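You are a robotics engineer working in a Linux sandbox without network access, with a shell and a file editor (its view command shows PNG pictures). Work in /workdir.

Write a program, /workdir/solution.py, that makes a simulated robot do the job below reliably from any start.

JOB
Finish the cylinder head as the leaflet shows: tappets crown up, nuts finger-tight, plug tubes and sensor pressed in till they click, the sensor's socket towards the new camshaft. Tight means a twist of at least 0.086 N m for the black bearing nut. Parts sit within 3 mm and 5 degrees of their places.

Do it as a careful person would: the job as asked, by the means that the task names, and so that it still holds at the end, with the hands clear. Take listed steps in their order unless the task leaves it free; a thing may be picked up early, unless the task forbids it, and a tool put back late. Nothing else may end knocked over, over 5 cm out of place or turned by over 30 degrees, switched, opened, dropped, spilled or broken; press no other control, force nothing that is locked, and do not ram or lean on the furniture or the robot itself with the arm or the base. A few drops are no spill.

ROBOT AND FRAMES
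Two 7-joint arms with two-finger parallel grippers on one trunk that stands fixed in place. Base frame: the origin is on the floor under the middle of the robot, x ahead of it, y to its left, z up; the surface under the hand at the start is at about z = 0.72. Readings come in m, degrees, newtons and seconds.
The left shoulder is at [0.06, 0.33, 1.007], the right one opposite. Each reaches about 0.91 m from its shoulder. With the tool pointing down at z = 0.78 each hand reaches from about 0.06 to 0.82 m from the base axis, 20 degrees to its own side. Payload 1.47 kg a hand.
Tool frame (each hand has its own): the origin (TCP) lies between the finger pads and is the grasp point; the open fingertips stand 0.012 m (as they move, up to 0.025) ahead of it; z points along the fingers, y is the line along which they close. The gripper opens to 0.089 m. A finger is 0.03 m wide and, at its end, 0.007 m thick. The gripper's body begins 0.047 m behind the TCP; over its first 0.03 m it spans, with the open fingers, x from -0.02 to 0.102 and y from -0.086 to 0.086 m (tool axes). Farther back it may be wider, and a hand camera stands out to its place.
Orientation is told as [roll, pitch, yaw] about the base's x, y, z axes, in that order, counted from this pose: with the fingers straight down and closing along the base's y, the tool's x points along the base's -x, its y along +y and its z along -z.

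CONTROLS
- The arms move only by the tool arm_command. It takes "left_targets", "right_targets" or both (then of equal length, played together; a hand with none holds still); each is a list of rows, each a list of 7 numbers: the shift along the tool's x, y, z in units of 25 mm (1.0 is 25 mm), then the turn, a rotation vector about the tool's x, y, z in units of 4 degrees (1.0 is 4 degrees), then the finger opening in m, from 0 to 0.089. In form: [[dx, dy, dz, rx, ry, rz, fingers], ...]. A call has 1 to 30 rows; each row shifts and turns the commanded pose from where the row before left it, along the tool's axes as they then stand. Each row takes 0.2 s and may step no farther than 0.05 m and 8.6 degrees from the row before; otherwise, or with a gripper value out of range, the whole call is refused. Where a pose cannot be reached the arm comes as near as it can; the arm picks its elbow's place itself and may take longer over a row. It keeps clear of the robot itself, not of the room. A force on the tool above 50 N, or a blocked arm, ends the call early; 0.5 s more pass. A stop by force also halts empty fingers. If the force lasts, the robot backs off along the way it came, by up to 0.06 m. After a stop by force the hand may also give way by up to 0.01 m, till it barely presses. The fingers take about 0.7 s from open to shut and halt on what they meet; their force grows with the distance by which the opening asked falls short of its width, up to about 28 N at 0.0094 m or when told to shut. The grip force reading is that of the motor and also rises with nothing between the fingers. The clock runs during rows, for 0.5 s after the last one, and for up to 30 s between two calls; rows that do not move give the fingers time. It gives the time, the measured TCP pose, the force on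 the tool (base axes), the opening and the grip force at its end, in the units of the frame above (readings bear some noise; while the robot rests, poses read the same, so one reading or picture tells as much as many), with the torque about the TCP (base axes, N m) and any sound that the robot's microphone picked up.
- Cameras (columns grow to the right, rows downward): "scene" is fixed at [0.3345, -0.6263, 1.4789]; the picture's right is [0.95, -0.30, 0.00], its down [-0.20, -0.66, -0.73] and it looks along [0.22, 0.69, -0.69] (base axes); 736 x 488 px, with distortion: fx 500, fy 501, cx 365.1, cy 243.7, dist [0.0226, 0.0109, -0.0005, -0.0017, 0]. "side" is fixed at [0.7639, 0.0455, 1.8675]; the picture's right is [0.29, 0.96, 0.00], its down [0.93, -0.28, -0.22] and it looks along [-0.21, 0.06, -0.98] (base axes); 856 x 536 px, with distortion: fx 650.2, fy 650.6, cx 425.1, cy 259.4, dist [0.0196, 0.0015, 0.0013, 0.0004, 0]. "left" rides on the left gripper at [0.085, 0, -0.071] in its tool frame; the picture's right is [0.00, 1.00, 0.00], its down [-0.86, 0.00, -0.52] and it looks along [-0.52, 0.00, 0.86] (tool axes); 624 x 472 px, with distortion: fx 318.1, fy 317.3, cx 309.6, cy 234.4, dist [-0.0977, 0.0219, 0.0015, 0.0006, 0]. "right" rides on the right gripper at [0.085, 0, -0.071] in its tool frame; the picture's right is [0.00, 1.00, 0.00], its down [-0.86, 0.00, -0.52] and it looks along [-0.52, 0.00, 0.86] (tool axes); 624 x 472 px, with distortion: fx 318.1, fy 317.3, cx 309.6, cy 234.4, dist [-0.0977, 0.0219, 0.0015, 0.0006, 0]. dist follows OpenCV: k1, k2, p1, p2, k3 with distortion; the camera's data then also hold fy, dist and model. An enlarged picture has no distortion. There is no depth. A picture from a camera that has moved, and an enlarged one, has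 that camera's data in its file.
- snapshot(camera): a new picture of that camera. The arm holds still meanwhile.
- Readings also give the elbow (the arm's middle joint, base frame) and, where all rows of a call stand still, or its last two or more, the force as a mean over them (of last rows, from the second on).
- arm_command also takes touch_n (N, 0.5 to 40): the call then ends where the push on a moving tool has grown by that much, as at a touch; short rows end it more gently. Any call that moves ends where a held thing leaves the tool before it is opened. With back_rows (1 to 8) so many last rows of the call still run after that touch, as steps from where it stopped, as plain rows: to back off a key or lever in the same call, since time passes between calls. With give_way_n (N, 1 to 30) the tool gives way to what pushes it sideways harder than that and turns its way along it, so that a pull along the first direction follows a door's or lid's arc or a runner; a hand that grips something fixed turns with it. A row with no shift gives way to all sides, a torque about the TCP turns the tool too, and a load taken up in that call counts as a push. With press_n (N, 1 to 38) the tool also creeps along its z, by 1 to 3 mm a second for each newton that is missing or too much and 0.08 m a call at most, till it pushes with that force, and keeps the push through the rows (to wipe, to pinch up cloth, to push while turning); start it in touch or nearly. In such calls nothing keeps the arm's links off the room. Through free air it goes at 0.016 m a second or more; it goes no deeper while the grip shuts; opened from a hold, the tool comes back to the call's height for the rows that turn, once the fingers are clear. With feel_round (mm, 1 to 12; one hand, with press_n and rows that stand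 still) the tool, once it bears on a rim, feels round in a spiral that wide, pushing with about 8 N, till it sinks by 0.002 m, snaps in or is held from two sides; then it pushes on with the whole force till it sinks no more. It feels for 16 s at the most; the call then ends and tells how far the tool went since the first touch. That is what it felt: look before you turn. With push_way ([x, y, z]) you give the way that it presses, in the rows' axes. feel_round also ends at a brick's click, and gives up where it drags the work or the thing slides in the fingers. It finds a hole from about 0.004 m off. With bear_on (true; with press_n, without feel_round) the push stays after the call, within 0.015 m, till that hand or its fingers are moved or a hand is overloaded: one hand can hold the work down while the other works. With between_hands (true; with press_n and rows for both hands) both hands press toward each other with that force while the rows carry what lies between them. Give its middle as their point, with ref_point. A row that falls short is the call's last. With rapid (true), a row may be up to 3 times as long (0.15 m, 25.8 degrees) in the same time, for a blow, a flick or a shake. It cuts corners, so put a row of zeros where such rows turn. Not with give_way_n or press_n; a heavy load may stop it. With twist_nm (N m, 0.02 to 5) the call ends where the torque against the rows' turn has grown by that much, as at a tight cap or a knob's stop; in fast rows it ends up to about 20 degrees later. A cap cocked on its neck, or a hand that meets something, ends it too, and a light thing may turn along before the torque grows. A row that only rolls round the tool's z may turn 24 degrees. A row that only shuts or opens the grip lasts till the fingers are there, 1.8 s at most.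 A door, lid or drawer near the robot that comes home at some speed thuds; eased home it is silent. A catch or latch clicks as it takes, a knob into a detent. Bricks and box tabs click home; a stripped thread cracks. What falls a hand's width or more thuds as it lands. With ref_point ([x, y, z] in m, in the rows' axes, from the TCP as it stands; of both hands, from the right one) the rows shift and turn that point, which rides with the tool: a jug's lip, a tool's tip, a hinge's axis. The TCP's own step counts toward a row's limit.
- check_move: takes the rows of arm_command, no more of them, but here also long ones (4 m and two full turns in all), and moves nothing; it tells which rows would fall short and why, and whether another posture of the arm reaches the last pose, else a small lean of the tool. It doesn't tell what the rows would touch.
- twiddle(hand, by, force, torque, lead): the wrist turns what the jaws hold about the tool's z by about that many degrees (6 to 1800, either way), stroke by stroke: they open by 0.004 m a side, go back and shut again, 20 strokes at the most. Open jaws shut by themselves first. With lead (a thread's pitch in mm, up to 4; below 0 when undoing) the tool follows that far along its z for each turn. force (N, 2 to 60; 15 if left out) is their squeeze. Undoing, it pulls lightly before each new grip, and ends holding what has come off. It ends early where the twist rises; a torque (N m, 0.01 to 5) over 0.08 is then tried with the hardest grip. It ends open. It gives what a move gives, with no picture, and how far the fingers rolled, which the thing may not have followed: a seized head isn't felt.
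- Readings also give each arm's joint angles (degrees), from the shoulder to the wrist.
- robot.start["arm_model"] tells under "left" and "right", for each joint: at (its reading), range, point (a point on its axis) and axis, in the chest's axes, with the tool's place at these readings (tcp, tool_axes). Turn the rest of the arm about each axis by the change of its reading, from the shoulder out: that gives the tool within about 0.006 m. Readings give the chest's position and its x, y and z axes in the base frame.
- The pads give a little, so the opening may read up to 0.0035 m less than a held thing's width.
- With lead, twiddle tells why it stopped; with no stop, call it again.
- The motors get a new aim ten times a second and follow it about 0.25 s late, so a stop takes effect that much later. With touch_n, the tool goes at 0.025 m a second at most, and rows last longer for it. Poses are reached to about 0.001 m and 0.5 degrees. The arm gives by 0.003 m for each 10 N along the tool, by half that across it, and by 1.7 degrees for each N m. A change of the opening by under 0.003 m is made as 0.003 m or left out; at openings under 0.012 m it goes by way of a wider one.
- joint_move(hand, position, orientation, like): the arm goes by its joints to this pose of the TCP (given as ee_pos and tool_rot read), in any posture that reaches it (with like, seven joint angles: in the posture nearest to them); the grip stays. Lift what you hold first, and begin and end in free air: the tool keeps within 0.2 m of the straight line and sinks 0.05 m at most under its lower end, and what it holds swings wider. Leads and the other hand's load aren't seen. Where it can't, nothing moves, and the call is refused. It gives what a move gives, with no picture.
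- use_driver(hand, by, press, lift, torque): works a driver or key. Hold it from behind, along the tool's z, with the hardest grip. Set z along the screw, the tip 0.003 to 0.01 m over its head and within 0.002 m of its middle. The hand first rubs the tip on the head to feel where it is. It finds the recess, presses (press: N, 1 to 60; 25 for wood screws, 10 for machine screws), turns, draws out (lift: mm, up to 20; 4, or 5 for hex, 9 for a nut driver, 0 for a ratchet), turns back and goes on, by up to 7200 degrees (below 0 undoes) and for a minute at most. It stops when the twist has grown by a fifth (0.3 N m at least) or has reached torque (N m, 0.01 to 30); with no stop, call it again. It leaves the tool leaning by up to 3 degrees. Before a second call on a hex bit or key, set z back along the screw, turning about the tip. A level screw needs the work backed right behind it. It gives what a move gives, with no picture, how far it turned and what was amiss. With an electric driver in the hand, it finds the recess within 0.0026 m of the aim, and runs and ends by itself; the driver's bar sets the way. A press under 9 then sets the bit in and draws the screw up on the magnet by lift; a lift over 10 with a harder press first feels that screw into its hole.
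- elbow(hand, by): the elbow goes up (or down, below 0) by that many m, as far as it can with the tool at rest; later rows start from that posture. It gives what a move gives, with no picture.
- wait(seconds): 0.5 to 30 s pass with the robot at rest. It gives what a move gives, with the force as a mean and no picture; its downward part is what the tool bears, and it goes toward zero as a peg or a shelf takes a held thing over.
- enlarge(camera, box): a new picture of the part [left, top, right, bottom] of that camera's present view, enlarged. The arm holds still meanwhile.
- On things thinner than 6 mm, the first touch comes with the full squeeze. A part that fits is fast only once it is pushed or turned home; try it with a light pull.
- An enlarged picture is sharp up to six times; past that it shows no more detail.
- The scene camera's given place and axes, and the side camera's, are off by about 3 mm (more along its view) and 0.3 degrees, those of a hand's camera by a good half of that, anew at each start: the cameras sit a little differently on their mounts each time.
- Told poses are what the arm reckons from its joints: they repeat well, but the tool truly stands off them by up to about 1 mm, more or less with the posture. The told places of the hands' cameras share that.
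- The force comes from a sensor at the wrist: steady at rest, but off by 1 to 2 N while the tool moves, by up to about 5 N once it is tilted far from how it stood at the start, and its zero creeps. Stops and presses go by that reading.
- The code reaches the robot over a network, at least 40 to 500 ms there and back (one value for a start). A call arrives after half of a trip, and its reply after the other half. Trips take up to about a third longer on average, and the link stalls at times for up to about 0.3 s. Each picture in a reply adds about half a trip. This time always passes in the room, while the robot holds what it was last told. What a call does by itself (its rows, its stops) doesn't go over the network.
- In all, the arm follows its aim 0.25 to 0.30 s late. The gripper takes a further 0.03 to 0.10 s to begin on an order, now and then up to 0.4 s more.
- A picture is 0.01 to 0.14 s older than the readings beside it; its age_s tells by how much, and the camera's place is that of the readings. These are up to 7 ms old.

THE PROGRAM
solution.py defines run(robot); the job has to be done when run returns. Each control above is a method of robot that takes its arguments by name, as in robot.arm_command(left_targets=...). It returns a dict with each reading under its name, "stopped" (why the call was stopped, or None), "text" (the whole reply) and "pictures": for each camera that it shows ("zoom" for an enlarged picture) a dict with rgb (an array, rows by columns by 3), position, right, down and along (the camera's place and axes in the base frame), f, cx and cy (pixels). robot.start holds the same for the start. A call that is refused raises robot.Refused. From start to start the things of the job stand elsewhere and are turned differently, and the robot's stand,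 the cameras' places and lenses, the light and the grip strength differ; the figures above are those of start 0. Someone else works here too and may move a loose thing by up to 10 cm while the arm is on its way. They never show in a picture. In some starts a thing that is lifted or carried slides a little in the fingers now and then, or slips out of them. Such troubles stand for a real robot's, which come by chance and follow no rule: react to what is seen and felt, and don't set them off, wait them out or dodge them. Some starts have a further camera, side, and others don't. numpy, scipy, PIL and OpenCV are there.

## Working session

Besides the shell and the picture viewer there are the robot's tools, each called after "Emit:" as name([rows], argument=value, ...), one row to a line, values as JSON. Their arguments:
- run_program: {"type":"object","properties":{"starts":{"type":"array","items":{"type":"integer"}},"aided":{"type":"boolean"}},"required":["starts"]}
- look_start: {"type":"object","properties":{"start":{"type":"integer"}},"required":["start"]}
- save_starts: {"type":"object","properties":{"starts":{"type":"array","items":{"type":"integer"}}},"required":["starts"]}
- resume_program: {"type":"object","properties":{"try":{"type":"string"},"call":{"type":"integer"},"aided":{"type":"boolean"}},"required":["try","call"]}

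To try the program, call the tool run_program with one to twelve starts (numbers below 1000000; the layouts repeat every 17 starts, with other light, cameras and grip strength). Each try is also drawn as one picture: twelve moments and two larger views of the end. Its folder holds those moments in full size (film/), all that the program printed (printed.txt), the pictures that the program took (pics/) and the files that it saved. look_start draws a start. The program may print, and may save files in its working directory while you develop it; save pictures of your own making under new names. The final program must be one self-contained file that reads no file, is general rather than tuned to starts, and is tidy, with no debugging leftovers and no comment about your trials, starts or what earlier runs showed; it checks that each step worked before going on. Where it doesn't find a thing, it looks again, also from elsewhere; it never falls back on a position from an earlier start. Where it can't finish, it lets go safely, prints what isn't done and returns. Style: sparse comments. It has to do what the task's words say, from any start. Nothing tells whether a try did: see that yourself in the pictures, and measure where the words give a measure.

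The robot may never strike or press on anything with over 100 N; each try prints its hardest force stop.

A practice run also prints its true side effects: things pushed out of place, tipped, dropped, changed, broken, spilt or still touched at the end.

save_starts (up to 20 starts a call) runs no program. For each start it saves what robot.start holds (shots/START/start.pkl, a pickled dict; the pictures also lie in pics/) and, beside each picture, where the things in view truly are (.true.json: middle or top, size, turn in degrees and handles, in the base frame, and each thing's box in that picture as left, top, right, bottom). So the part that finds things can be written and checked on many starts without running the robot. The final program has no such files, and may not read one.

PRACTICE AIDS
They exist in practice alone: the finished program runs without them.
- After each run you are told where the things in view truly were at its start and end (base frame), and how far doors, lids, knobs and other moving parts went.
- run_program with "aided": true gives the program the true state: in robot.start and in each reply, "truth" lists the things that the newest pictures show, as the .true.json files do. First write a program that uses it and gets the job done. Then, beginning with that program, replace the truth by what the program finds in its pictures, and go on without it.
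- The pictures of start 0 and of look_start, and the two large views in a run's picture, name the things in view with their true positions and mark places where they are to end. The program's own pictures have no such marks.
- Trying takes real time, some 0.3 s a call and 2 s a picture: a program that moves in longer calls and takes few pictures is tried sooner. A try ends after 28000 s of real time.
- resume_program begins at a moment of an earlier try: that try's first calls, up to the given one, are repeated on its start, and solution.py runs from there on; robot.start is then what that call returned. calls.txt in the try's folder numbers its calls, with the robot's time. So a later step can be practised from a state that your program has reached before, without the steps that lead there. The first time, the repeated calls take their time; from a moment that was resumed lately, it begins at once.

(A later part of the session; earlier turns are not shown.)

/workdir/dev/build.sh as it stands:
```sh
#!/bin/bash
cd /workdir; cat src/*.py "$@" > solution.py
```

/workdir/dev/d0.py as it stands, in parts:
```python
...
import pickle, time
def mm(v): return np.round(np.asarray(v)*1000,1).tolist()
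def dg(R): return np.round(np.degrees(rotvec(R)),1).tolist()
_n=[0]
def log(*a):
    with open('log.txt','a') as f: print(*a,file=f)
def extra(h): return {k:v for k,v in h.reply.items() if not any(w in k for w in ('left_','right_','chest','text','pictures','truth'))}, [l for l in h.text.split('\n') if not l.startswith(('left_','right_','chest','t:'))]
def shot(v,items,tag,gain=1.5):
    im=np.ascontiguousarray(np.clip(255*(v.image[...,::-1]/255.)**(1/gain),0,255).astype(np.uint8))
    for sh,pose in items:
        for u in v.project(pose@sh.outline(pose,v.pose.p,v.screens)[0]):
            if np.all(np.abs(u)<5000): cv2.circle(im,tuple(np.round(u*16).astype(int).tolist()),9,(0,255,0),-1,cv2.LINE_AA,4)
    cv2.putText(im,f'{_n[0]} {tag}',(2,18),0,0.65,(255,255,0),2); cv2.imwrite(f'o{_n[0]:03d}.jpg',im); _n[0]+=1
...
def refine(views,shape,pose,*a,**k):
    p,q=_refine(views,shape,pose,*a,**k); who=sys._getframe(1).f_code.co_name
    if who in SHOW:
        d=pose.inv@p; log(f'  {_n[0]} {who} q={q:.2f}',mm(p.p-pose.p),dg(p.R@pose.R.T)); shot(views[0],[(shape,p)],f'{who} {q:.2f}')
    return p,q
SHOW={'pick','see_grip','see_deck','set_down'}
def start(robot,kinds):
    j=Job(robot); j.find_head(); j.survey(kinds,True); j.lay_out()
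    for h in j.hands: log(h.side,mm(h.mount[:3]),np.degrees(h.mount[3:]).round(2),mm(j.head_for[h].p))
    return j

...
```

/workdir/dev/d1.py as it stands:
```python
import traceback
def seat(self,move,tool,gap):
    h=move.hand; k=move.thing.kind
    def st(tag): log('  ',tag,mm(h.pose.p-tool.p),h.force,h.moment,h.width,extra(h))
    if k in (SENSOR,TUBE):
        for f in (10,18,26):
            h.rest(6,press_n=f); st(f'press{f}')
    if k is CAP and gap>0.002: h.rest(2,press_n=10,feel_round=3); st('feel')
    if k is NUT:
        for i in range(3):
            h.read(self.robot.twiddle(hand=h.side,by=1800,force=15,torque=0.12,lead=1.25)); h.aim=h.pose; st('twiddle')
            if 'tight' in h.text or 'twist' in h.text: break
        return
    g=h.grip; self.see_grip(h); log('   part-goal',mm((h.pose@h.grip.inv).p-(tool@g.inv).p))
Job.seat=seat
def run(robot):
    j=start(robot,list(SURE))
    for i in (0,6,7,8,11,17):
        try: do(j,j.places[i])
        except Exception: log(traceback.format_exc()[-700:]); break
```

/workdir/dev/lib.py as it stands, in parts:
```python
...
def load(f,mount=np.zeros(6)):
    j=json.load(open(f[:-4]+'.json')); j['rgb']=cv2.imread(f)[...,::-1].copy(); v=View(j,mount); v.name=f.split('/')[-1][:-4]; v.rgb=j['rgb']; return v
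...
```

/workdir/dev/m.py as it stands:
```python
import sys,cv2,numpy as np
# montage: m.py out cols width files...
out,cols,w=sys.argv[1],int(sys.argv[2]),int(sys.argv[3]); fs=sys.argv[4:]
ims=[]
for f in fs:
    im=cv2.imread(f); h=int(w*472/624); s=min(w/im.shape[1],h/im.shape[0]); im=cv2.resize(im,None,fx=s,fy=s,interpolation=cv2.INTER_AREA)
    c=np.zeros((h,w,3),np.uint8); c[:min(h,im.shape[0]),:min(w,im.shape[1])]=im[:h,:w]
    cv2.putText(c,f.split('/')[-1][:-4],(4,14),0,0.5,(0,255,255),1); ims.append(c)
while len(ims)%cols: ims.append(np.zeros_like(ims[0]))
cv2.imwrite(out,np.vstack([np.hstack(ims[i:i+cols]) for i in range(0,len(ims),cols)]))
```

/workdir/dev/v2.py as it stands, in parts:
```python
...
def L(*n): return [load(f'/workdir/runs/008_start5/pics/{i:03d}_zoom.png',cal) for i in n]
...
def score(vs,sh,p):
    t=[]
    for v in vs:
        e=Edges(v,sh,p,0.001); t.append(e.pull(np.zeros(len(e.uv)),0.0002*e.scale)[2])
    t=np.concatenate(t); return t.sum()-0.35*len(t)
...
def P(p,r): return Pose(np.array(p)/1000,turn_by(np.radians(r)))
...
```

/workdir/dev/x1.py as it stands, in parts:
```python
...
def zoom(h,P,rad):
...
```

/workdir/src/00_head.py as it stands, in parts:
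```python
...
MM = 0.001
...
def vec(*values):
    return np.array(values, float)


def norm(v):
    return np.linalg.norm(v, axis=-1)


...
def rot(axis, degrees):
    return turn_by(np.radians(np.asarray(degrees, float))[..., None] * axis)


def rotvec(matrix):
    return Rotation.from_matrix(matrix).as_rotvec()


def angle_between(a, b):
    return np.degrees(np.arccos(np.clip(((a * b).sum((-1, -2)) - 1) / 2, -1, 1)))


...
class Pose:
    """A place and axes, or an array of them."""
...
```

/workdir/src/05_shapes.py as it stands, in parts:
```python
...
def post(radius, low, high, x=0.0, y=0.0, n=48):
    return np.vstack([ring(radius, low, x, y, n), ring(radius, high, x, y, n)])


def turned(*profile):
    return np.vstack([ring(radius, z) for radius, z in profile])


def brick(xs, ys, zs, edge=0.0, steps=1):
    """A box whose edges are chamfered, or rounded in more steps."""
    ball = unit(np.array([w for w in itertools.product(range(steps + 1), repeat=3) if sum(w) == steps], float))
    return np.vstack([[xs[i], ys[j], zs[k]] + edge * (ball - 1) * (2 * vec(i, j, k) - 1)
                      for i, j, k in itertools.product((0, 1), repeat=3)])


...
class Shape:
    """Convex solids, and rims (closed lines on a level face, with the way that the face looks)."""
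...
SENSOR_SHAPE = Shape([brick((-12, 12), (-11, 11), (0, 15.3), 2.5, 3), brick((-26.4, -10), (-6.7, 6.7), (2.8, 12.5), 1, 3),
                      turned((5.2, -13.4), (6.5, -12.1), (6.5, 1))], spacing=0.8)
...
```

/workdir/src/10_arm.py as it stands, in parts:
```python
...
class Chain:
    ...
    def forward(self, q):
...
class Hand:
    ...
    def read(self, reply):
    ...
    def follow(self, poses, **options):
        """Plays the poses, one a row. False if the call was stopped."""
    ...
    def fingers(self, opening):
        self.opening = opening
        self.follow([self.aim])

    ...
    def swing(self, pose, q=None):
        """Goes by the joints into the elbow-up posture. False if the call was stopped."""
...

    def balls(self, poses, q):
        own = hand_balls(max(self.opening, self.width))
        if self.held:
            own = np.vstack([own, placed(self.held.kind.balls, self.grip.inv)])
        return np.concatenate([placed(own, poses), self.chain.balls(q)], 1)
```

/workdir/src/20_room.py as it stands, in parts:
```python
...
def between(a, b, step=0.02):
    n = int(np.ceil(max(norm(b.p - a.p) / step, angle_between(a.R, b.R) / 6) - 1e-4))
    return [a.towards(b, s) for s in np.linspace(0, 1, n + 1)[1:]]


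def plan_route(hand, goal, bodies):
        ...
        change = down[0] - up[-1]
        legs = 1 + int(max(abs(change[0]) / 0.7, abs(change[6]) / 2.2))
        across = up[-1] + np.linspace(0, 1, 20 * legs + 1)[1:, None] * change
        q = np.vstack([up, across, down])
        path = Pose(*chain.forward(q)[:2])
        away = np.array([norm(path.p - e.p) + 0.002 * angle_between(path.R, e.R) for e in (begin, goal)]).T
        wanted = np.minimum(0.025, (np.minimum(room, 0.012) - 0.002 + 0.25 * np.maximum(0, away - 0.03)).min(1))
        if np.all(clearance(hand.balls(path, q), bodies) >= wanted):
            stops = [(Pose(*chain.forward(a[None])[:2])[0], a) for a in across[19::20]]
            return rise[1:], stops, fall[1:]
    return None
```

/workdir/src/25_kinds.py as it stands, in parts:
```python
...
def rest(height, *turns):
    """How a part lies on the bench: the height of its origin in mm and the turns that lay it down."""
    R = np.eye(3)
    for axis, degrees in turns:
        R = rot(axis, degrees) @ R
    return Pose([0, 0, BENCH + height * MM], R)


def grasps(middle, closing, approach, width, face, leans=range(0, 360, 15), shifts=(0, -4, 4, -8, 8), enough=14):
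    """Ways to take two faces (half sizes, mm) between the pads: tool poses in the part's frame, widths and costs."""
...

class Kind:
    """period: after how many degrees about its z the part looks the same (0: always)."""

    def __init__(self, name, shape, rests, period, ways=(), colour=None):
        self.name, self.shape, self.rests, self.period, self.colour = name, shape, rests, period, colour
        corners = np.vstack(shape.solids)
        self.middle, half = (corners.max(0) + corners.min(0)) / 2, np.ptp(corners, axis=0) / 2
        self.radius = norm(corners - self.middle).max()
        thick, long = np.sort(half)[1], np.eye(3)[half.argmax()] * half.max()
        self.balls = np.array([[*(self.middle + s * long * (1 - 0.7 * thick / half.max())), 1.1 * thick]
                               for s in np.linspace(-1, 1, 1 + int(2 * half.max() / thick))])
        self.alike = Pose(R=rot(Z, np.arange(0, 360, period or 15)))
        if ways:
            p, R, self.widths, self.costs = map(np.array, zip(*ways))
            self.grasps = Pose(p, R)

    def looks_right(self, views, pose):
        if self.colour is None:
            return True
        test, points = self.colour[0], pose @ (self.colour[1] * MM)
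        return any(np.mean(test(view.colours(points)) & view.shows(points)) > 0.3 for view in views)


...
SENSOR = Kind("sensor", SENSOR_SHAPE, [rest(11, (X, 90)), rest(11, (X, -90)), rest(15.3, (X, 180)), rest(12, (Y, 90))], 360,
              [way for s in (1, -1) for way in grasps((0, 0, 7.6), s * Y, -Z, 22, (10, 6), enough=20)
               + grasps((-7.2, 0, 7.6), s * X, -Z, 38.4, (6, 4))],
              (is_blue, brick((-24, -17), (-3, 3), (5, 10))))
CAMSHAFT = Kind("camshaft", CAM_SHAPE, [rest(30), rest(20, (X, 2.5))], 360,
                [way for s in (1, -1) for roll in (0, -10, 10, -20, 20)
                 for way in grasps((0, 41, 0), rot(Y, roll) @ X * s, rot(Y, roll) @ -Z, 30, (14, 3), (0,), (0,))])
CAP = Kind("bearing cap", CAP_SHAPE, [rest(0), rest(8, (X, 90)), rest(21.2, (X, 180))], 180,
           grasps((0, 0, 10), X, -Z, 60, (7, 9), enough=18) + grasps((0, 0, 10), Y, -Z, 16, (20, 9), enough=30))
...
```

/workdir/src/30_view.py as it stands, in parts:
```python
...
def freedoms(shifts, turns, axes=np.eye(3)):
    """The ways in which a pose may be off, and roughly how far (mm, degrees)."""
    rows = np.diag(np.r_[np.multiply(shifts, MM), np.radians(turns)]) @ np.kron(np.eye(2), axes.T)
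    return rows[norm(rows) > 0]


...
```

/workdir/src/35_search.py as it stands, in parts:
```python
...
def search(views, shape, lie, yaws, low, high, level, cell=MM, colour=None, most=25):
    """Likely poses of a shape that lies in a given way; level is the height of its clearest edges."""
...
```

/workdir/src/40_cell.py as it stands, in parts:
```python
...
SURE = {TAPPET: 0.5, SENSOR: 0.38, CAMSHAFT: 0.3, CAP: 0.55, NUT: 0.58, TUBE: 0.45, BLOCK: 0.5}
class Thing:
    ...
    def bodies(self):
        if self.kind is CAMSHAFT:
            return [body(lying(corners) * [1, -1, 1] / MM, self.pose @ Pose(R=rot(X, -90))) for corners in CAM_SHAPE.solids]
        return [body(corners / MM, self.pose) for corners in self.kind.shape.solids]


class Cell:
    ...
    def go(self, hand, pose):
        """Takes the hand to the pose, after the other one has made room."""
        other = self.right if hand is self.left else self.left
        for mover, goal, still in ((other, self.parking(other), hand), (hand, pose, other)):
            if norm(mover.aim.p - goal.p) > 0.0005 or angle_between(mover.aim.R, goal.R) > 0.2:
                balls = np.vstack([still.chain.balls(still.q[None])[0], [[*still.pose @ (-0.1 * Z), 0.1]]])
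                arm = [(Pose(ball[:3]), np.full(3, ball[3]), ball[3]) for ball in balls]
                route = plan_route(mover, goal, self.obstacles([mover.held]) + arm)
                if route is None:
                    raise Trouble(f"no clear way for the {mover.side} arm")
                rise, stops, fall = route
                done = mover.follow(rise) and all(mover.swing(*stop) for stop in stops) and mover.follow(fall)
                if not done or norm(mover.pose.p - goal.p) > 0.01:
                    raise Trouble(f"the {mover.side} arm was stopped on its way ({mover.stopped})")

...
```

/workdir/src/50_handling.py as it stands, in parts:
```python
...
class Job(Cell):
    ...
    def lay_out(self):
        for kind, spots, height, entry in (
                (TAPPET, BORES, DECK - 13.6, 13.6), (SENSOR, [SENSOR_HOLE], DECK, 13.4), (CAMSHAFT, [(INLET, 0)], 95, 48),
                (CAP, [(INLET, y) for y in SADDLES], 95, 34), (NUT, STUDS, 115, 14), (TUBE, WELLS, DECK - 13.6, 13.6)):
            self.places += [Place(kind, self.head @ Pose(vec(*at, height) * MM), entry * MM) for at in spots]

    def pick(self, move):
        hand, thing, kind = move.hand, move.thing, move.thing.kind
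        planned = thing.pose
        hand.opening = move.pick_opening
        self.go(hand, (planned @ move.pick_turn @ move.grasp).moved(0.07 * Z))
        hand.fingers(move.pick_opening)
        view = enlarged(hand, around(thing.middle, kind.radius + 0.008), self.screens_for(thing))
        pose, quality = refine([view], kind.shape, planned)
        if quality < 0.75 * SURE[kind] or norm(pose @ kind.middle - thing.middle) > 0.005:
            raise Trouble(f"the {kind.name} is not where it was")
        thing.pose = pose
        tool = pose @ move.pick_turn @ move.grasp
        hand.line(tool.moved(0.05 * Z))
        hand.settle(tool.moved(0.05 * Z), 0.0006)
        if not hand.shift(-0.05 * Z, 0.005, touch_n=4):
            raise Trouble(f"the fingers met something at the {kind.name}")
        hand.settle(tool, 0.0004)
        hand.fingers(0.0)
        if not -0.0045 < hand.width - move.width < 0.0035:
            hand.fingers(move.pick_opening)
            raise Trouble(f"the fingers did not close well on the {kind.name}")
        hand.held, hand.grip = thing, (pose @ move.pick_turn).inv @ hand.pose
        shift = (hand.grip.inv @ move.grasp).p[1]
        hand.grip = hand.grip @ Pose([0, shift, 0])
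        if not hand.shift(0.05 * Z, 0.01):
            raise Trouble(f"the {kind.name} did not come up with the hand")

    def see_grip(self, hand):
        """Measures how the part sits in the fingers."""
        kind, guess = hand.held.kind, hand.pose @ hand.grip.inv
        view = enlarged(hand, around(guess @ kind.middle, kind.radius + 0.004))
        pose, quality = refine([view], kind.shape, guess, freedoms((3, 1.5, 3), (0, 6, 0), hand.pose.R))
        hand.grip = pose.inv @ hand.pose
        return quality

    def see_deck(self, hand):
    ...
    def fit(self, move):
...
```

View /tmp/m.png

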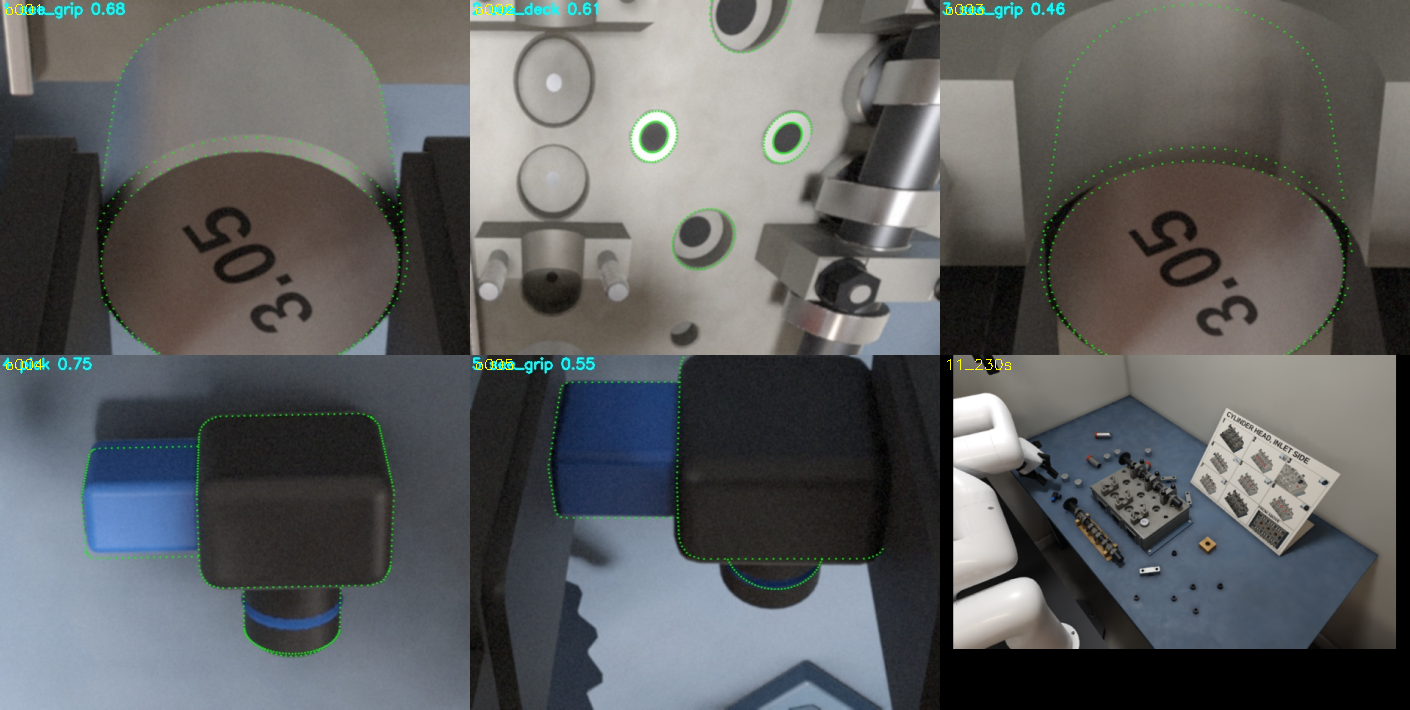

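```bash
cd /workdir && cat > dev/v5.py <<'EOF'
from v2 import *
fs=sorted(glob.glob('/workdir/runs/015_start22/pics/*zoom.png')); m=np.r_[-.0017,.0013,.0032,np.radians([.02,.11,.04])]
v=load(fs[-2],m); c=search([v],SENSOR_SHAPE,SENSOR.rests[0],np.arange(0,360,6),(.59,-.36),(.68,-.27),.731)[:2]+search([v],SENSOR_SHAPE,SENSOR.rests[1],np.arange(0,360,6),(.59,-.36),(.68,-.27),.731)[:2]
F=freedoms((5,5,5),(9,9,9))
p,q=max((refine([v],SENSOR_SHAPE,a) for a in c),key=lambda a:a[1]); print(q)
groups=[[[v],p],[L(77,83),P([629.25,-321.3,732.42],[-48.94,94.23,-94.23])]]
def build(x0,x1,w,h,c,sx,sw,s0,s1,r,l,c2,o0,o1,cs): return Shape([brick((x0,x1),(-w,w),(0,h),c,3),brick((sx,-10),(-sw,sw),(s0,s1),cs,3),turned((r-c2,l),(r,l+c2),(r,1)),post(r+.15,o0,o1)],spacing=0.8)
d=dict(x0=-12,x1=12,w=11,h=15.3,c=2.5,sx=-26.4,sw=6.5,s0=2.8,s1=12.5,r=6.5,l=-13.4,c2=1.3,o0=-8.8,o1=-7,cs=1)
for ps in range(3):
    for g in groups: g[1],q=refine(g[0],build(**d),g[1],F if len(g[0])>1 else freedoms((5,5,1),(0,0,9)),0.001)
    for k in d:
        c=[d[k]+x for x in np.linspace(-1,1,11)/(1+ps)]; c=[x for x in c if not(k[0]=='c' and x<0.1) and not(k=='o0' and x>d['o1']-.3) and not(k=='o1' and x<d['o0']+.3)]
        d[k]=round(float(c[int(np.argmax([sum(score(g[0],build(**{**d,k:x}),g[1]) for g in groups) for x in c]))]),2)
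print(d,q)
EOF
cd dev; python3 v5.py 2>&1 | tail -3
```

```text
0.7752008200202801
{'x0': -11.93, 'x1': 11.8, 'w': 10.83, 'h': 15.3, 'c': 2.4, 'sx': -26.4, 'sw': 6.93, 's0': 3.17, 's1': 12.87, 'r': 6.5, 'l': -13.57, 'c2': 1.47, 'o0': -8.2, 'o1': -6.6, 'cs': 1.37} 0.7892094127965983
```

```bash
cd /workdir && python3 - <<'EOF'
s=open('src/05_shapes.py').read()
a=s.index('SENSOR_SHAPE'); b=s.index('CAM_SHAPE')
s=s[:a]+'''SENSOR_SHAPE = Shape([brick((-11.9, 11.9), (-10.9, 10.9), (0, 15.3), 2.4, 3), brick((-26.4, -10), (-6.9, 6.9), (3.1, 12.8), 1.3, 3),
                      turned((5.1, -13.6), (6.5, -12.1), (6.5, 1)), post(6.7, -8.2, -6.6)], spacing=0.8)
'''+s[b:]
open('src/05_shapes.py','w').write(s)
s=open('src/50_handling.py').read()
s=s.replace("""        pose, quality = refine([view], kind.shape, guess, freedoms((3, 1.5, 3), (0, 6, 0), hand.pose.R))
        hand.grip = pose.inv @ hand.pose
        return quality
""","""        free, fits = freedoms((2, 1.5, 2), (0, 4, 0), hand.pose.R), []
        for x, z, pitch in itertools.product((0, -4, 4), (0, 4, 8), (0, -10, 10)):
            slid = hand.pose @ Pose(vec(x, 0, z + 15) * MM, rot(Y, pitch)) @ Pose(-15 * MM * Z) @ hand.grip.inv
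            for reach in (0.0012, 0.003)[any((x, z, pitch)):]:
                pose, quality = refine([view], kind.shape, slid, free, reach)
                odd = 8 * norm(pose @ kind.middle - guess @ kind.middle) + 0.004 * angle_between(pose.R, guess.R)
                fits.append((quality - odd, quality, pose))
        _, quality, pose = max(fits, key=lambda fit: fit[0])
        hand.grip = pose.inv @ hand.pose
        show("grip", view, kind.shape, guess, pose, quality)
        return quality
""")
open('src/50_handling.py','w').write(s)
s=open('src/10_arm.py').read()
s=s.replace("""    def balls(self, poses, q):
        own""","""    def cross(self, postures):
        \"\"\"Goes through the postures by a joint move, or by rows where that is refused.\"\"\"
        path = Pose(*self.chain.forward(postures)[:2])
        try:
            return self.swing(path[-1], postures[-1])
        except self.robot.Refused:
            log("REFUSED", self.side, np.degrees(self.q).round(), np.degrees(postures[-1]).round(), mm(path[-1].p))
            stations = [self.aim, *path]
            return self.follow([pose for a, b in zip(stations, stations[1:]) for pose in between(a, b, 0.04)])

    def balls(self, poses, q):
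        own""")
open('src/10_arm.py','w').write(s)
s=open('src/20_room.py').read()
s=s.replace("""            stops = [(Pose(*chain.forward(a[None])[:2])[0], a) for a in across[19::20]]
            return rise[1:], stops, fall[1:]""","""            return rise[1:], np.split(across, legs), fall[1:]""")
open('src/20_room.py','w').write(s)
s=open('src/40_cell.py').read()
s=s.replace("rise, stops, fall = route","rise, legs, fall = route").replace("all(mover.swing(*stop) for stop in stops)","all(map(mover.cross, legs))")
open('src/40_cell.py','w').write(s)
s=open('dev/d0.py').read()
s=s.replace("SHOW={'pick','see_grip',","SHOW={'pick',")
s+='''
def show(who,v,shape,pose,p,q):
    log(f'  {_n[0]} {who} q={q:.2f}',mm(p.p-pose.p),dg(p.R@pose.R.T)); shot(v,[(shape,p)],f'{who} {q:.2f}')
_pm=plan_move; _k=[0]
def plan_move(j,things,goal,*a):
    P=lambda x:(x.p,x.R)
    pickle.dump(dict(start={k:v for k,v in j.robot.start.items() if k not in ('pictures','truth')},head=P(j.head),hf=[P(j.head_for[h]) for h in j.hands],fixed=[(P(f),h,r) for f,h,r in j.fixed],
        things=[(t.kind.name,P(t.pose),t.fitted) for t in j.things],which=[j.things.index(t) for t in things],goal=j.places.index(goal)),open(f'state{_k[0]}.pkl','wb')); _k[0]+=1
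    return _pm(j,things,goal,*a)
'''
open('dev/d0.py','w').write(s)
open('dev/lib.py','a').write('''
def mm(v): return np.round(np.asarray(v)*1000,1).tolist()
def dg(R): return np.round(np.degrees(rotvec(R)),1).tolist()
log=print
def state(f):
    d=pickle.load(open(f,'rb')); R=type('R',(),{'start':d['start']}); j=Job(R); j.unknown=[]; j.head=Pose(*d['head']); j.head_for={h:Pose(*p) for h,p in zip(j.hands,d['hf'])}
    j.fixed=[(Pose(*f),h,r) for f,h,r in d['fixed']]; K={k.name:k for k in SURE}; j.things=[Thing(K[n],Pose(*p),f) for n,p,f in d['things']]; j.lay_out()
    return j,[j.things[i] for i in d['which']],j.places[d['goal']]
''')
EOF
sed -i 's/for i in (0,6,7,8,11,17):/for i in (7,8,11,17,6):/; s/-700:\]); break/-500:]); [h.fingers(0.05) for h in j.hands if h.held]; break/' dev/d1.py; dev/build.sh dev/d0.py dev/d1.py
```

```text
(no output)
```

Emit:
run_program(starts=[22])

```text
start 22: the program ran to its end; ended at 137 s after 65 calls; force stops 0; side effects: none; picture: runs/016_start22/film.png
truly, at the start (base frame, m): bucket tappet middle [0.617, 0.19, 0.732], turned -87.0 degrees; bucket tappet middle [0.383, 0.204, 0.732], turned 64.0 degrees; bucket tappet middle [0.569, 0.195, 0.732], turned -92.0 degrees; bucket tappet middle [0.337, 0.145, 0.732], turned 7.0 degrees; bucket tappet middle [0.716, 0.111, 0.732], turned 175.0 degrees; bucket tappet middle [0.405, 0.144, 0.732], turned 104.0 degrees; inlet camshaft middle [0.327, -0.089, 0.75], turned -90.0 degrees; bearing cap middle [0.672, -0.066, 0.73], turned 53.0 degrees; bearing cap middle [0.658, -0.19, 0.73], turned -35.0 degrees; bearing cap middle [0.373, -0.319, 0.73], turned 55.0 degrees; black bearing nut middle [0.437, -0.439, 0.725], turned 137.0 degrees;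 black bearing nut middle [0.393, -0.494, 0.725], turned -169.0 degrees; plug tube middle [0.64, 0.336, 0.733], turned -39.0 degrees; black bearing nut middle [0.472, -0.32, 0.725], turned 75.0 degrees; black bearing nut middle [0.372, -0.428, 0.725], turned 41.0 degrees; plug tube middle [0.639, 0.038, 0.733], turned -154.0 degrees
truly, at the end (base frame, m): bucket tappet middle [0.617, 0.19, 0.732], turned -87.0 degrees; bucket tappet middle [0.383, 0.204, 0.732], turned 64.0 degrees; bucket tappet middle [0.569, 0.195, 0.732], turned -92.0 degrees; bucket tappet middle [0.337, 0.145, 0.732], turned 7.0 degrees; bucket tappet middle [0.716, 0.111, 0.732], turned 175.0 degrees; bucket tappet middle [0.405, 0.144, 0.732], turned 104.0 degrees; inlet camshaft middle [0.327, -0.089, 0.75], turned -90.0 degrees; bearing cap middle [0.672, -0.066, 0.73], turned 53.0 degrees; bearing cap middle [0.658, -0.19, 0.73], turned -35.0 degrees; bearing cap middle [0.373, -0.319, 0.73], turned 55.0 degrees; black bearing nut middle [0.437, -0.439, 0.725], turned 137.0 degrees; black bearing nut middle [0.393, -0.494, 0.725], turned -169.0 degrees; plug tube middle [0.64, 0.336, 0.733], turned -39.0 degrees; black bearing nut middle [0.472, -0.32, 0.725], turned 75.0 degrees; black bearing nut middle [0.372, -0.428, 0.725], turned 41.0 degrees; plug tube middle [0.639, 0.038, 0.733], turned -154.0 degrees
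```

```bash
cd /workdir && cut -c1-420 $(ls -d runs/* | tail -1)/log.txt
```

```text
left [1.4, -1.8, -0.1] [ 0.03 -0.04 -0.05] [514.4, -100.8, 719.5]
right [-0.9, 1.9, 3.3] [ 0.14 -0.02 -0.01] [515.3, -101.0, 720.1]
camshaft left cost 0.4 grasp [0.0, 41.0, 15.9] [127.3, -127.3, 0.0] to [447.8, -101.1, 815.0] plan s 0.2
  0 pick q=0.55 [-0.9, 0.2, 0.0] [0.0, 0.0, 0.2]
Traceback (most recent call last):
  File "solution.py", line 1241, in run
    try: do(j,j.places[i])
         ~~^^^^^^^^^^^^^^^
  File "solution.py", line 1211, in do
    j.pick(m); log('  w',m.hand.width,m.hand.force)
    ~~~~~~^^^
  File "solution.py", line 1104, in pick
    raise Trouble(f"the fingers did not close well on the {kind.name}")
<run_path>.Trouble: the fingers did not close well on the camshaft
```

```bash
cd /workdir && python3 - <<'EOF'
s=open('src/25_kinds.py').read()
s=s.replace('''class Kind:''','''def lobe_grasps(roll, sign):
    """By the lobe at the camshaft's centre of mass, which the pads meet at its nose and its heel."""
    closing, approach, nose = rot(Y, roll) @ X, rot(Y, roll) @ -Z, rot(Y, -210) @ (14 * X)
    out, down = 7.5 - nose @ closing, nose @ approach
    middle = 23 * Y + (14.7 - out) / 2 * closing + down / 2 * approach
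    return grasps(middle, sign * closing, approach, 14.7 + out, (6, down / 2 + 3), (0,), (-4, 4), 30)


class Kind:''')
a=s.index('                [way for s in (1, -1) for roll'); b=s.index('CAP = Kind')
s=s[:a]+'''                [way for sign in (1, -1) for roll in (0, -10, 10, -20, 20) for way in lobe_grasps(roll, sign)])
'''+s[b:]
open('src/25_kinds.py','w').write(s)
s=open('src/50_handling.py').read()
s=s.replace("""            hand.fingers(move.pick_opening)
            raise""","""            log("  width", hand.width, move.width)
            hand.fingers(move.pick_opening)
            raise""")
open('src/50_handling.py','w').write(s)
s=open('dev/d0.py').read().replace("log('  w',m.hand.width,m.hand.force)","m.hand.rest(4); log('  w',m.hand.width,round(m.width,4),m.hand.force,m.hand.moment)")
open('dev/d0.py','w').write(s)
EOF
cd dev; python3 -c "
from lib import *
j,t,g=state('../runs/016_start22/state0.pkl'); m=plan_move(j,t,g); print(m.cost,mm(m.grasp.p),m.width,m.pick_opening,m.place_opening)"; cd ..; dev/build.sh dev/d0.py dev/d1.py
```

```text
3.891506529858166 [-2.5, 27.0, 11.1] 0.03432435565298214 0.0433243556529821 0.042324355652982135
```

Emit:
run_program(starts=[22])

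```text
start 22: the program ran to its end; ended at 744 s after 283 calls; force stops 0; side effects: none; picture: runs/017_start22/film.png
truly, at the start (base frame, m): bucket tappet middle [0.617, 0.19, 0.732], turned -87.0 degrees; bucket tappet middle [0.383, 0.204, 0.732], turned 64.0 degrees; bucket tappet middle [0.569, 0.195, 0.732], turned -92.0 degrees; bucket tappet middle [0.337, 0.145, 0.732], turned 7.0 degrees; bucket tappet middle [0.716, 0.111, 0.732], turned 175.0 degrees; bucket tappet middle [0.405, 0.144, 0.732], turned 104.0 degrees; inlet camshaft middle [0.327, -0.089, 0.75], turned -90.0 degrees; bearing cap middle [0.672, -0.066, 0.73], turned 53.0 degrees; bearing cap middle [0.658, -0.19, 0.73], turned -35.0 degrees; bearing cap middle [0.373, -0.319, 0.73], turned 55.0 degrees; black bearing nut middle [0.437, -0.439, 0.725], turned 137.0 degrees; black bearing nut middle [0.393, -0.494, 0.725], turned -169.0 degrees; plug tube middle [0.64, 0.336, 0.733], turned -39.0 degrees; black bearing nut middle [0.472, -0.32, 0.725], turned 75.0 degrees; black bearing nut middle [0.372, -0.428, 0.725], turned 41.0 degrees; plug tube middle [0.639, 0.038, 0.733], turned -154.0 degrees
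truly, at the end (base frame, m): bucket tappet middle [0.617, 0.19, 0.732], turned -87.0 degrees; bucket tappet middle [0.383, 0.204, 0.732], turned 64.0 degrees; bucket tappet middle [0.569, 0.195, 0.732], turned -92.0 degrees; bucket tappet middle [0.337, 0.145, 0.732], turned 7.0 degrees; bucket tappet middle [0.716, 0.111, 0.732], turned 175.0 degrees; bucket tappet middle [0.405, 0.144, 0.732], turned 104.0 degrees; inlet camshaft middle [0.448, -0.089, 0.815], turned -90.0 degrees; bearing cap middle [0.672, -0.066, 0.73], turned 53.0 degrees; bearing cap middle [0.658, -0.19, 0.73], turned -35.0 degrees; bearing cap middle [0.448, -0.184, 0.826], turned -91.0 degrees; black bearing nut middle [0.437, -0.439, 0.725], turned 137.0 degrees; black bearing nut middle [0.393, -0.494, 0.725], turned -169.0 degrees; plug tube middle [0.64, 0.336, 0.733], turned -39.0 degrees; black bearing nut middle [0.472, -0.32, 0.725], turned 75.0 degrees; black bearing nut middle [0.372, -0.428, 0.725], turned 41.0 degrees; plug tube middle [0.639, 0.038, 0.733], turned -154.0 degrees
```

```bash
cd /workdir && cut -c1-420 $(ls -d runs/* | tail -1)/log.txt
```

```text
left [1.4, -1.6, -0.4] [ 0.08 -0.03 -0.03] [514.4, -100.8, 719.8]
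right [-1.8, 1.3, 3.1] [0.02 0.14 0.04] [515.4, -101.1, 720.1]
camshaft right cost 3.9 grasp [-2.5, 27.0, 11.1] [127.3, 127.3, 0.0] to [447.9, -101.1, 815.0] plan s 0.3
  0 pick q=0.53 [0.3, -0.0, 0.0] [0.0, 0.0, 0.1]
  w 0.0349 0.0343 [ 0.2  0.2 -7.4] [ 0.03  0.04 -0.01]
  1 grip q=0.51 [-0.1, 0.9, 0.6] [0.2, 0.0, -0.0]
  2 see_deck q=0.80 [-0.3, 0.2, 0.1] [0.0, 0.0, 0.0]
  lower [-0.4, 0.1, 0.8] [-0.4 -0.1 -5.3] stopped in row 19 (right hand): the force on the tool changed by as much as was asked; the commanded pose now lies on the row's line, as far along as the tool got
  3 grip q=0.51 [0.2, -0.3, 0.3] [0.1, 0.0, -0.0]
   part-goal [-0.3, -0.2, 1.1]
bearing cap right cost 0.9 grasp [0.0, 0.0, 25.0] [127.3, 127.3, 0.0] to [448.1, -183.1, 815.0] plan s 2.1
  4 pick q=0.42 [0.6, 0.8, 0.0] [0.0, 0.0, -0.3]
  w 0.0601 0.06 [ 0.1  0.2 -0.6] [-0.05  0.01 -0.01]
  5 grip q=0.39 [-0.5, 2.1, 1.5] [0.9, 0.0, -0.0]
  6 see_deck q=0.60 [-0.2, 0.1, 0.1] [0.0, 0.0, 0.0]
  lower [-0.4, 0.5, 2.0] [-1.5  2.2  1. ] stopped in row 14 (right hand): the force on the tool changed by as much as was asked; the commanded pose now lies on the row's line, as far along as the tool got
   feel [-0.4, 1.1, 1.5] [-0.4  0.1 -0.2] [-0.03  0.04  0.  ] 0.0601 ({'stopped': 'stopped in row 2 (right hand): it sank and bears again, or is held from two sides; the commanded pose is now the measured one', 't': 209.7, "right joints allow a turn about the tool's z of": [240.0, -100.0], 'the right tool went since the first touch': [-0.0001, 0.0005, -0.0004], 'stopped in row 2 (right hand)': 'it sank and bears agai
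  7 grip q=0.43 [0.8, -0.1, 0.6] [0.7, -0.0, 0.0]
   part-goal [0.4, 1.2, 2.2]
nut right cost 1.9 grasp [0.0, 0.0, 30.1] [0.0, 180.0, 0.0] to [427.1, -183.2, 835.0] plan s 0.8
  8 pick q=0.71 [2.1, 0.7, 0.0] [0.0, 0.0, -27.7]
  w 0.0132 0.013 [ 0.3  0.  -0.2] [-0.02  0.04  0.  ]
  9 grip q=0.60 [0.7, -1.0, -1.5] [-2.2, -1.3, -0.0]
  10 see_deck q=0.71 [-0.5, 0.1, 0.0] [0.0, 0.0, 0.0]
  lower [0.5, 0.4, 11.0] [0.3 0.  0. ] stopped in row 5 (right hand): the force on the tool changed by as much as was asked; the commanded pose now lies on the row's line, as far along as the tool got
   twiddle [0.1, -1.0, 5.8] [0.3 0.5 0. ] [-0.09  0.03 -0.01] 0.0211 ({'stopped': None, 't': 319.2, 'fingers rolled': 1160.0, 'strokes': 7}, ['fingers rolled: 1160.0', 'strokes: 7'])
   twiddle [0.4, -0.8, 1.8] [-0.1  0.5  0.1] [-0.09 -0.03 -0.01] 0.0211 ({'stopped': None, 't': 387.2, 'fingers rolled': 1080.0, 'strokes': 7}, ['fingers rolled: 1080.0', 'strokes: 7'])
   twiddle [0.1, -1.1, 0.9] [0.3 0.9 0. ] [-0.15  0.04  0.  ] 0.0211 ({'stopped': 'the twist at the wrist rose to the torque asked for', 't': 418.1, 'fingers rolled': 183.0, 'strokes': 4}, ['fingers rolled: 183.0', 'strokes: 4', 'stopped: the twist at the wrist rose to the torque asked for'])
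plug tube left cost 5.3 grasp [19.1, 0.0, 45.0] [-0.0, -120.0, -0.0] to [489.3, 139.0, 720.0] plan s 60.5
  11 pick q=0.51 [1.0, -0.9, 0.0] [0.0, -0.0, -0.3]
  w 0.0248 0.025 [ 0.1  0.5 -0.1] [-0.03  0.   -0.01]
  12 grip q=0.76 [-1.3, 1.6, -0.6] [-0.2, 0.1, 0.0]
  lower [-0.1, 0.3, 0.6] [-0.4 -0.4  1.6] stopped in row 4 (left hand): the force on the tool changed by as much as was asked; the commanded pose now lies on the row's line, as far along as the tool got
plug tube left cost 1.2 grasp [0.0, 0.0, 53.1] [0.0, 180.0, 0.0] to [515.1, -182.9, 776.4] plan s 21.0
  13 pick q=0.63 [0.2, -1.2, 0.0] [-0.0, 0.0, 0.3]
  w 0.0267 0.025 [-0.5  0.  -1. ] [ 0.   -0.09 -0.01]
  14 grip q=0.36 [-1.0, 0.1, -0.0] [0.1, -0.3, 0.0]
  15 see_deck q=0.30 [-0.5, -0.3, 0.1] [0.0, 0.0, -0.0]
  lower [-0.1, -1.3, 0.7] [-2.3  1.8  6.9] None
   press10 [-0.0, -1.6, 0.5] [-3.3  3.   9.6] [ 0.09 -0.11 -0.01] 0.0267 ({'stopped': None, 't': 562.1, "left joints allow a turn about the tool's z of": [260.0, -120.0]}, ["left joints allow a turn about the tool's z of: [260.0, -120.0]"])
   press18 [-0.1, -1.0, -2.6] [-7.5  7.7 16.6] [ 0.15 -0.1  -0.04] 0.0272 ({'stopped': None, 't': 564.1, "left joints allow a turn about the tool's z of": [260.0, -120.0], 'heard': 'snap'}, ["left joints allow a turn about the tool's z of: [260.0, -120.0]", 'heard: snap'])
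   press26 [1.3, -0.4, -13.6] [-7.5 10.7 22.8] [ 0.51  0.11 -0.01] 0.0248 ({'stopped': None, 't': 566.2, "left joints allow a turn about the tool's z of": [260.0, -120.0]}, ["left joints allow a turn about the tool's z of: [260.0, -120.0]"])
  16 grip q=0.12 [-5.9, 0.9, 1.6] [-0.1, 0.3, -0.0]
   part-goal [-4.2, 0.5, -12.0]
sensor right cost 0.1 grasp [-7.2, -16.7, 7.6] [-69.3, -69.3, -69.3] to [335.2, 63.1, 731.0] plan s 17.6
  17 pick q=0.80 [0.0, 1.3, 0.0] [0.0, -0.0, 1.0]
  w 0.0379 0.0384 [ 0.   0.4 -0.3] [-0.08  0.    0.  ]
  18 grip q=0.75 [-1.0, -0.3, 0.0] [0.1, 0.1, 0.0]
  lower [-0.2, -0.0, 0.0] [0.3 1.  0.4] stopped in row 4 (right hand): the force on the tool changed by as much as was asked; the commanded pose now lies on the row's line, as far along as the tool got
sensor right cost 9.2 grasp [-7.2, -19.3, 25.0] [-110.4, 110.4, 29.6] to [568.1, -371.4, 740.0] plan s 14.9
  19 pick q=0.69 [0.9, 1.3, 0.0] [0.0, 0.0, -0.9]
  w 0.0379 0.0384 [-3.   2.3 -2.8] [-0.43 -0.47  0.07]
  20 grip q=0.74 [0.1, 0.7, 0.3] [0.7, -0.7, -0.0]
  21 set_down q=0.67 [-1.0, -1.3, 2.5] [0.0, 0.0, -0.4]
  lower [1.0, 0.7, -1.2] [0.7 2.1 0.4] stopped in row 8 (right hand): the force on the tool changed by as much as was asked; the commanded pose now lies on the row's line, as far along as the tool got
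sensor right cost 8.0 grasp [-11.0, 0.0, 33.2] [178.5, 0.0, 23.5] to [515.3, -230.9, 790.0] plan s 1.1
  22 pick q=0.81 [1.0, 0.4, 0.0] [-0.0, 0.0, -0.0]
  w 0.0224 0.022 [-0.7  1.1 -1.3] [-0.19 -0.13 -0.02]
  23 grip q=0.78 [-0.4, 0.8, -1.3] [-0.0, 1.3, -0.0]
  24 see_deck q=0.10 [-0.1, 0.1, -0.0] [0.0, 0.0, 0.0]
  lower [-0.2, 0.2, 10.8] [-1.2  0.6 -0.9] stopped in row 5 (right hand): the force on the tool changed by as much as was asked; the commanded pose now lies on the row's line, as far along as the tool got
   press10 [0.2, 0.4, 11.3] [-8.2 -0.7  8.4] [-0.22  0.08 -0.05] 0.022 ({'stopped': None, 't': 734.1, "right joints allow a turn about the tool's z of": [150.0, -200.0]}, ["right joints allow a turn about the tool's z of: [150.0, -200.0]"])
   press18 [0.1, 0.4, 11.2] [-11.2  -1.3  14.3] [-0.25  0.13 -0.07] 0.022 ({'stopped': None, 't': 736.1, "right joints allow a turn about the tool's z of": [150.0, -200.0]}, ["right joints allow a turn about the tool's z of: [150.0, -200.0]"])
   press26 [2.0, 0.5, 10.9] [-14.3  -2.4  21.2] [-0.31  0.21 -0.08] 0.022 ({'stopped': None, 't': 738.2, "right joints allow a turn about the tool's z of": [150.0, -200.0]}, ["right joints allow a turn about the tool's z of: [150.0, -200.0]"])
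  25 grip q=0.75 [-1.0, 0.2, 0.9] [-0.0, 3.7, -0.0]
   part-goal [1.0, 0.7, 11.8]
```

```bash
cd /workdir
python3 dev/m.py /tmp/m.png 4 470 runs/017_start22/o0{04,05,06,09,13,14,15,24}.jpg
```

```text
(no output)
```

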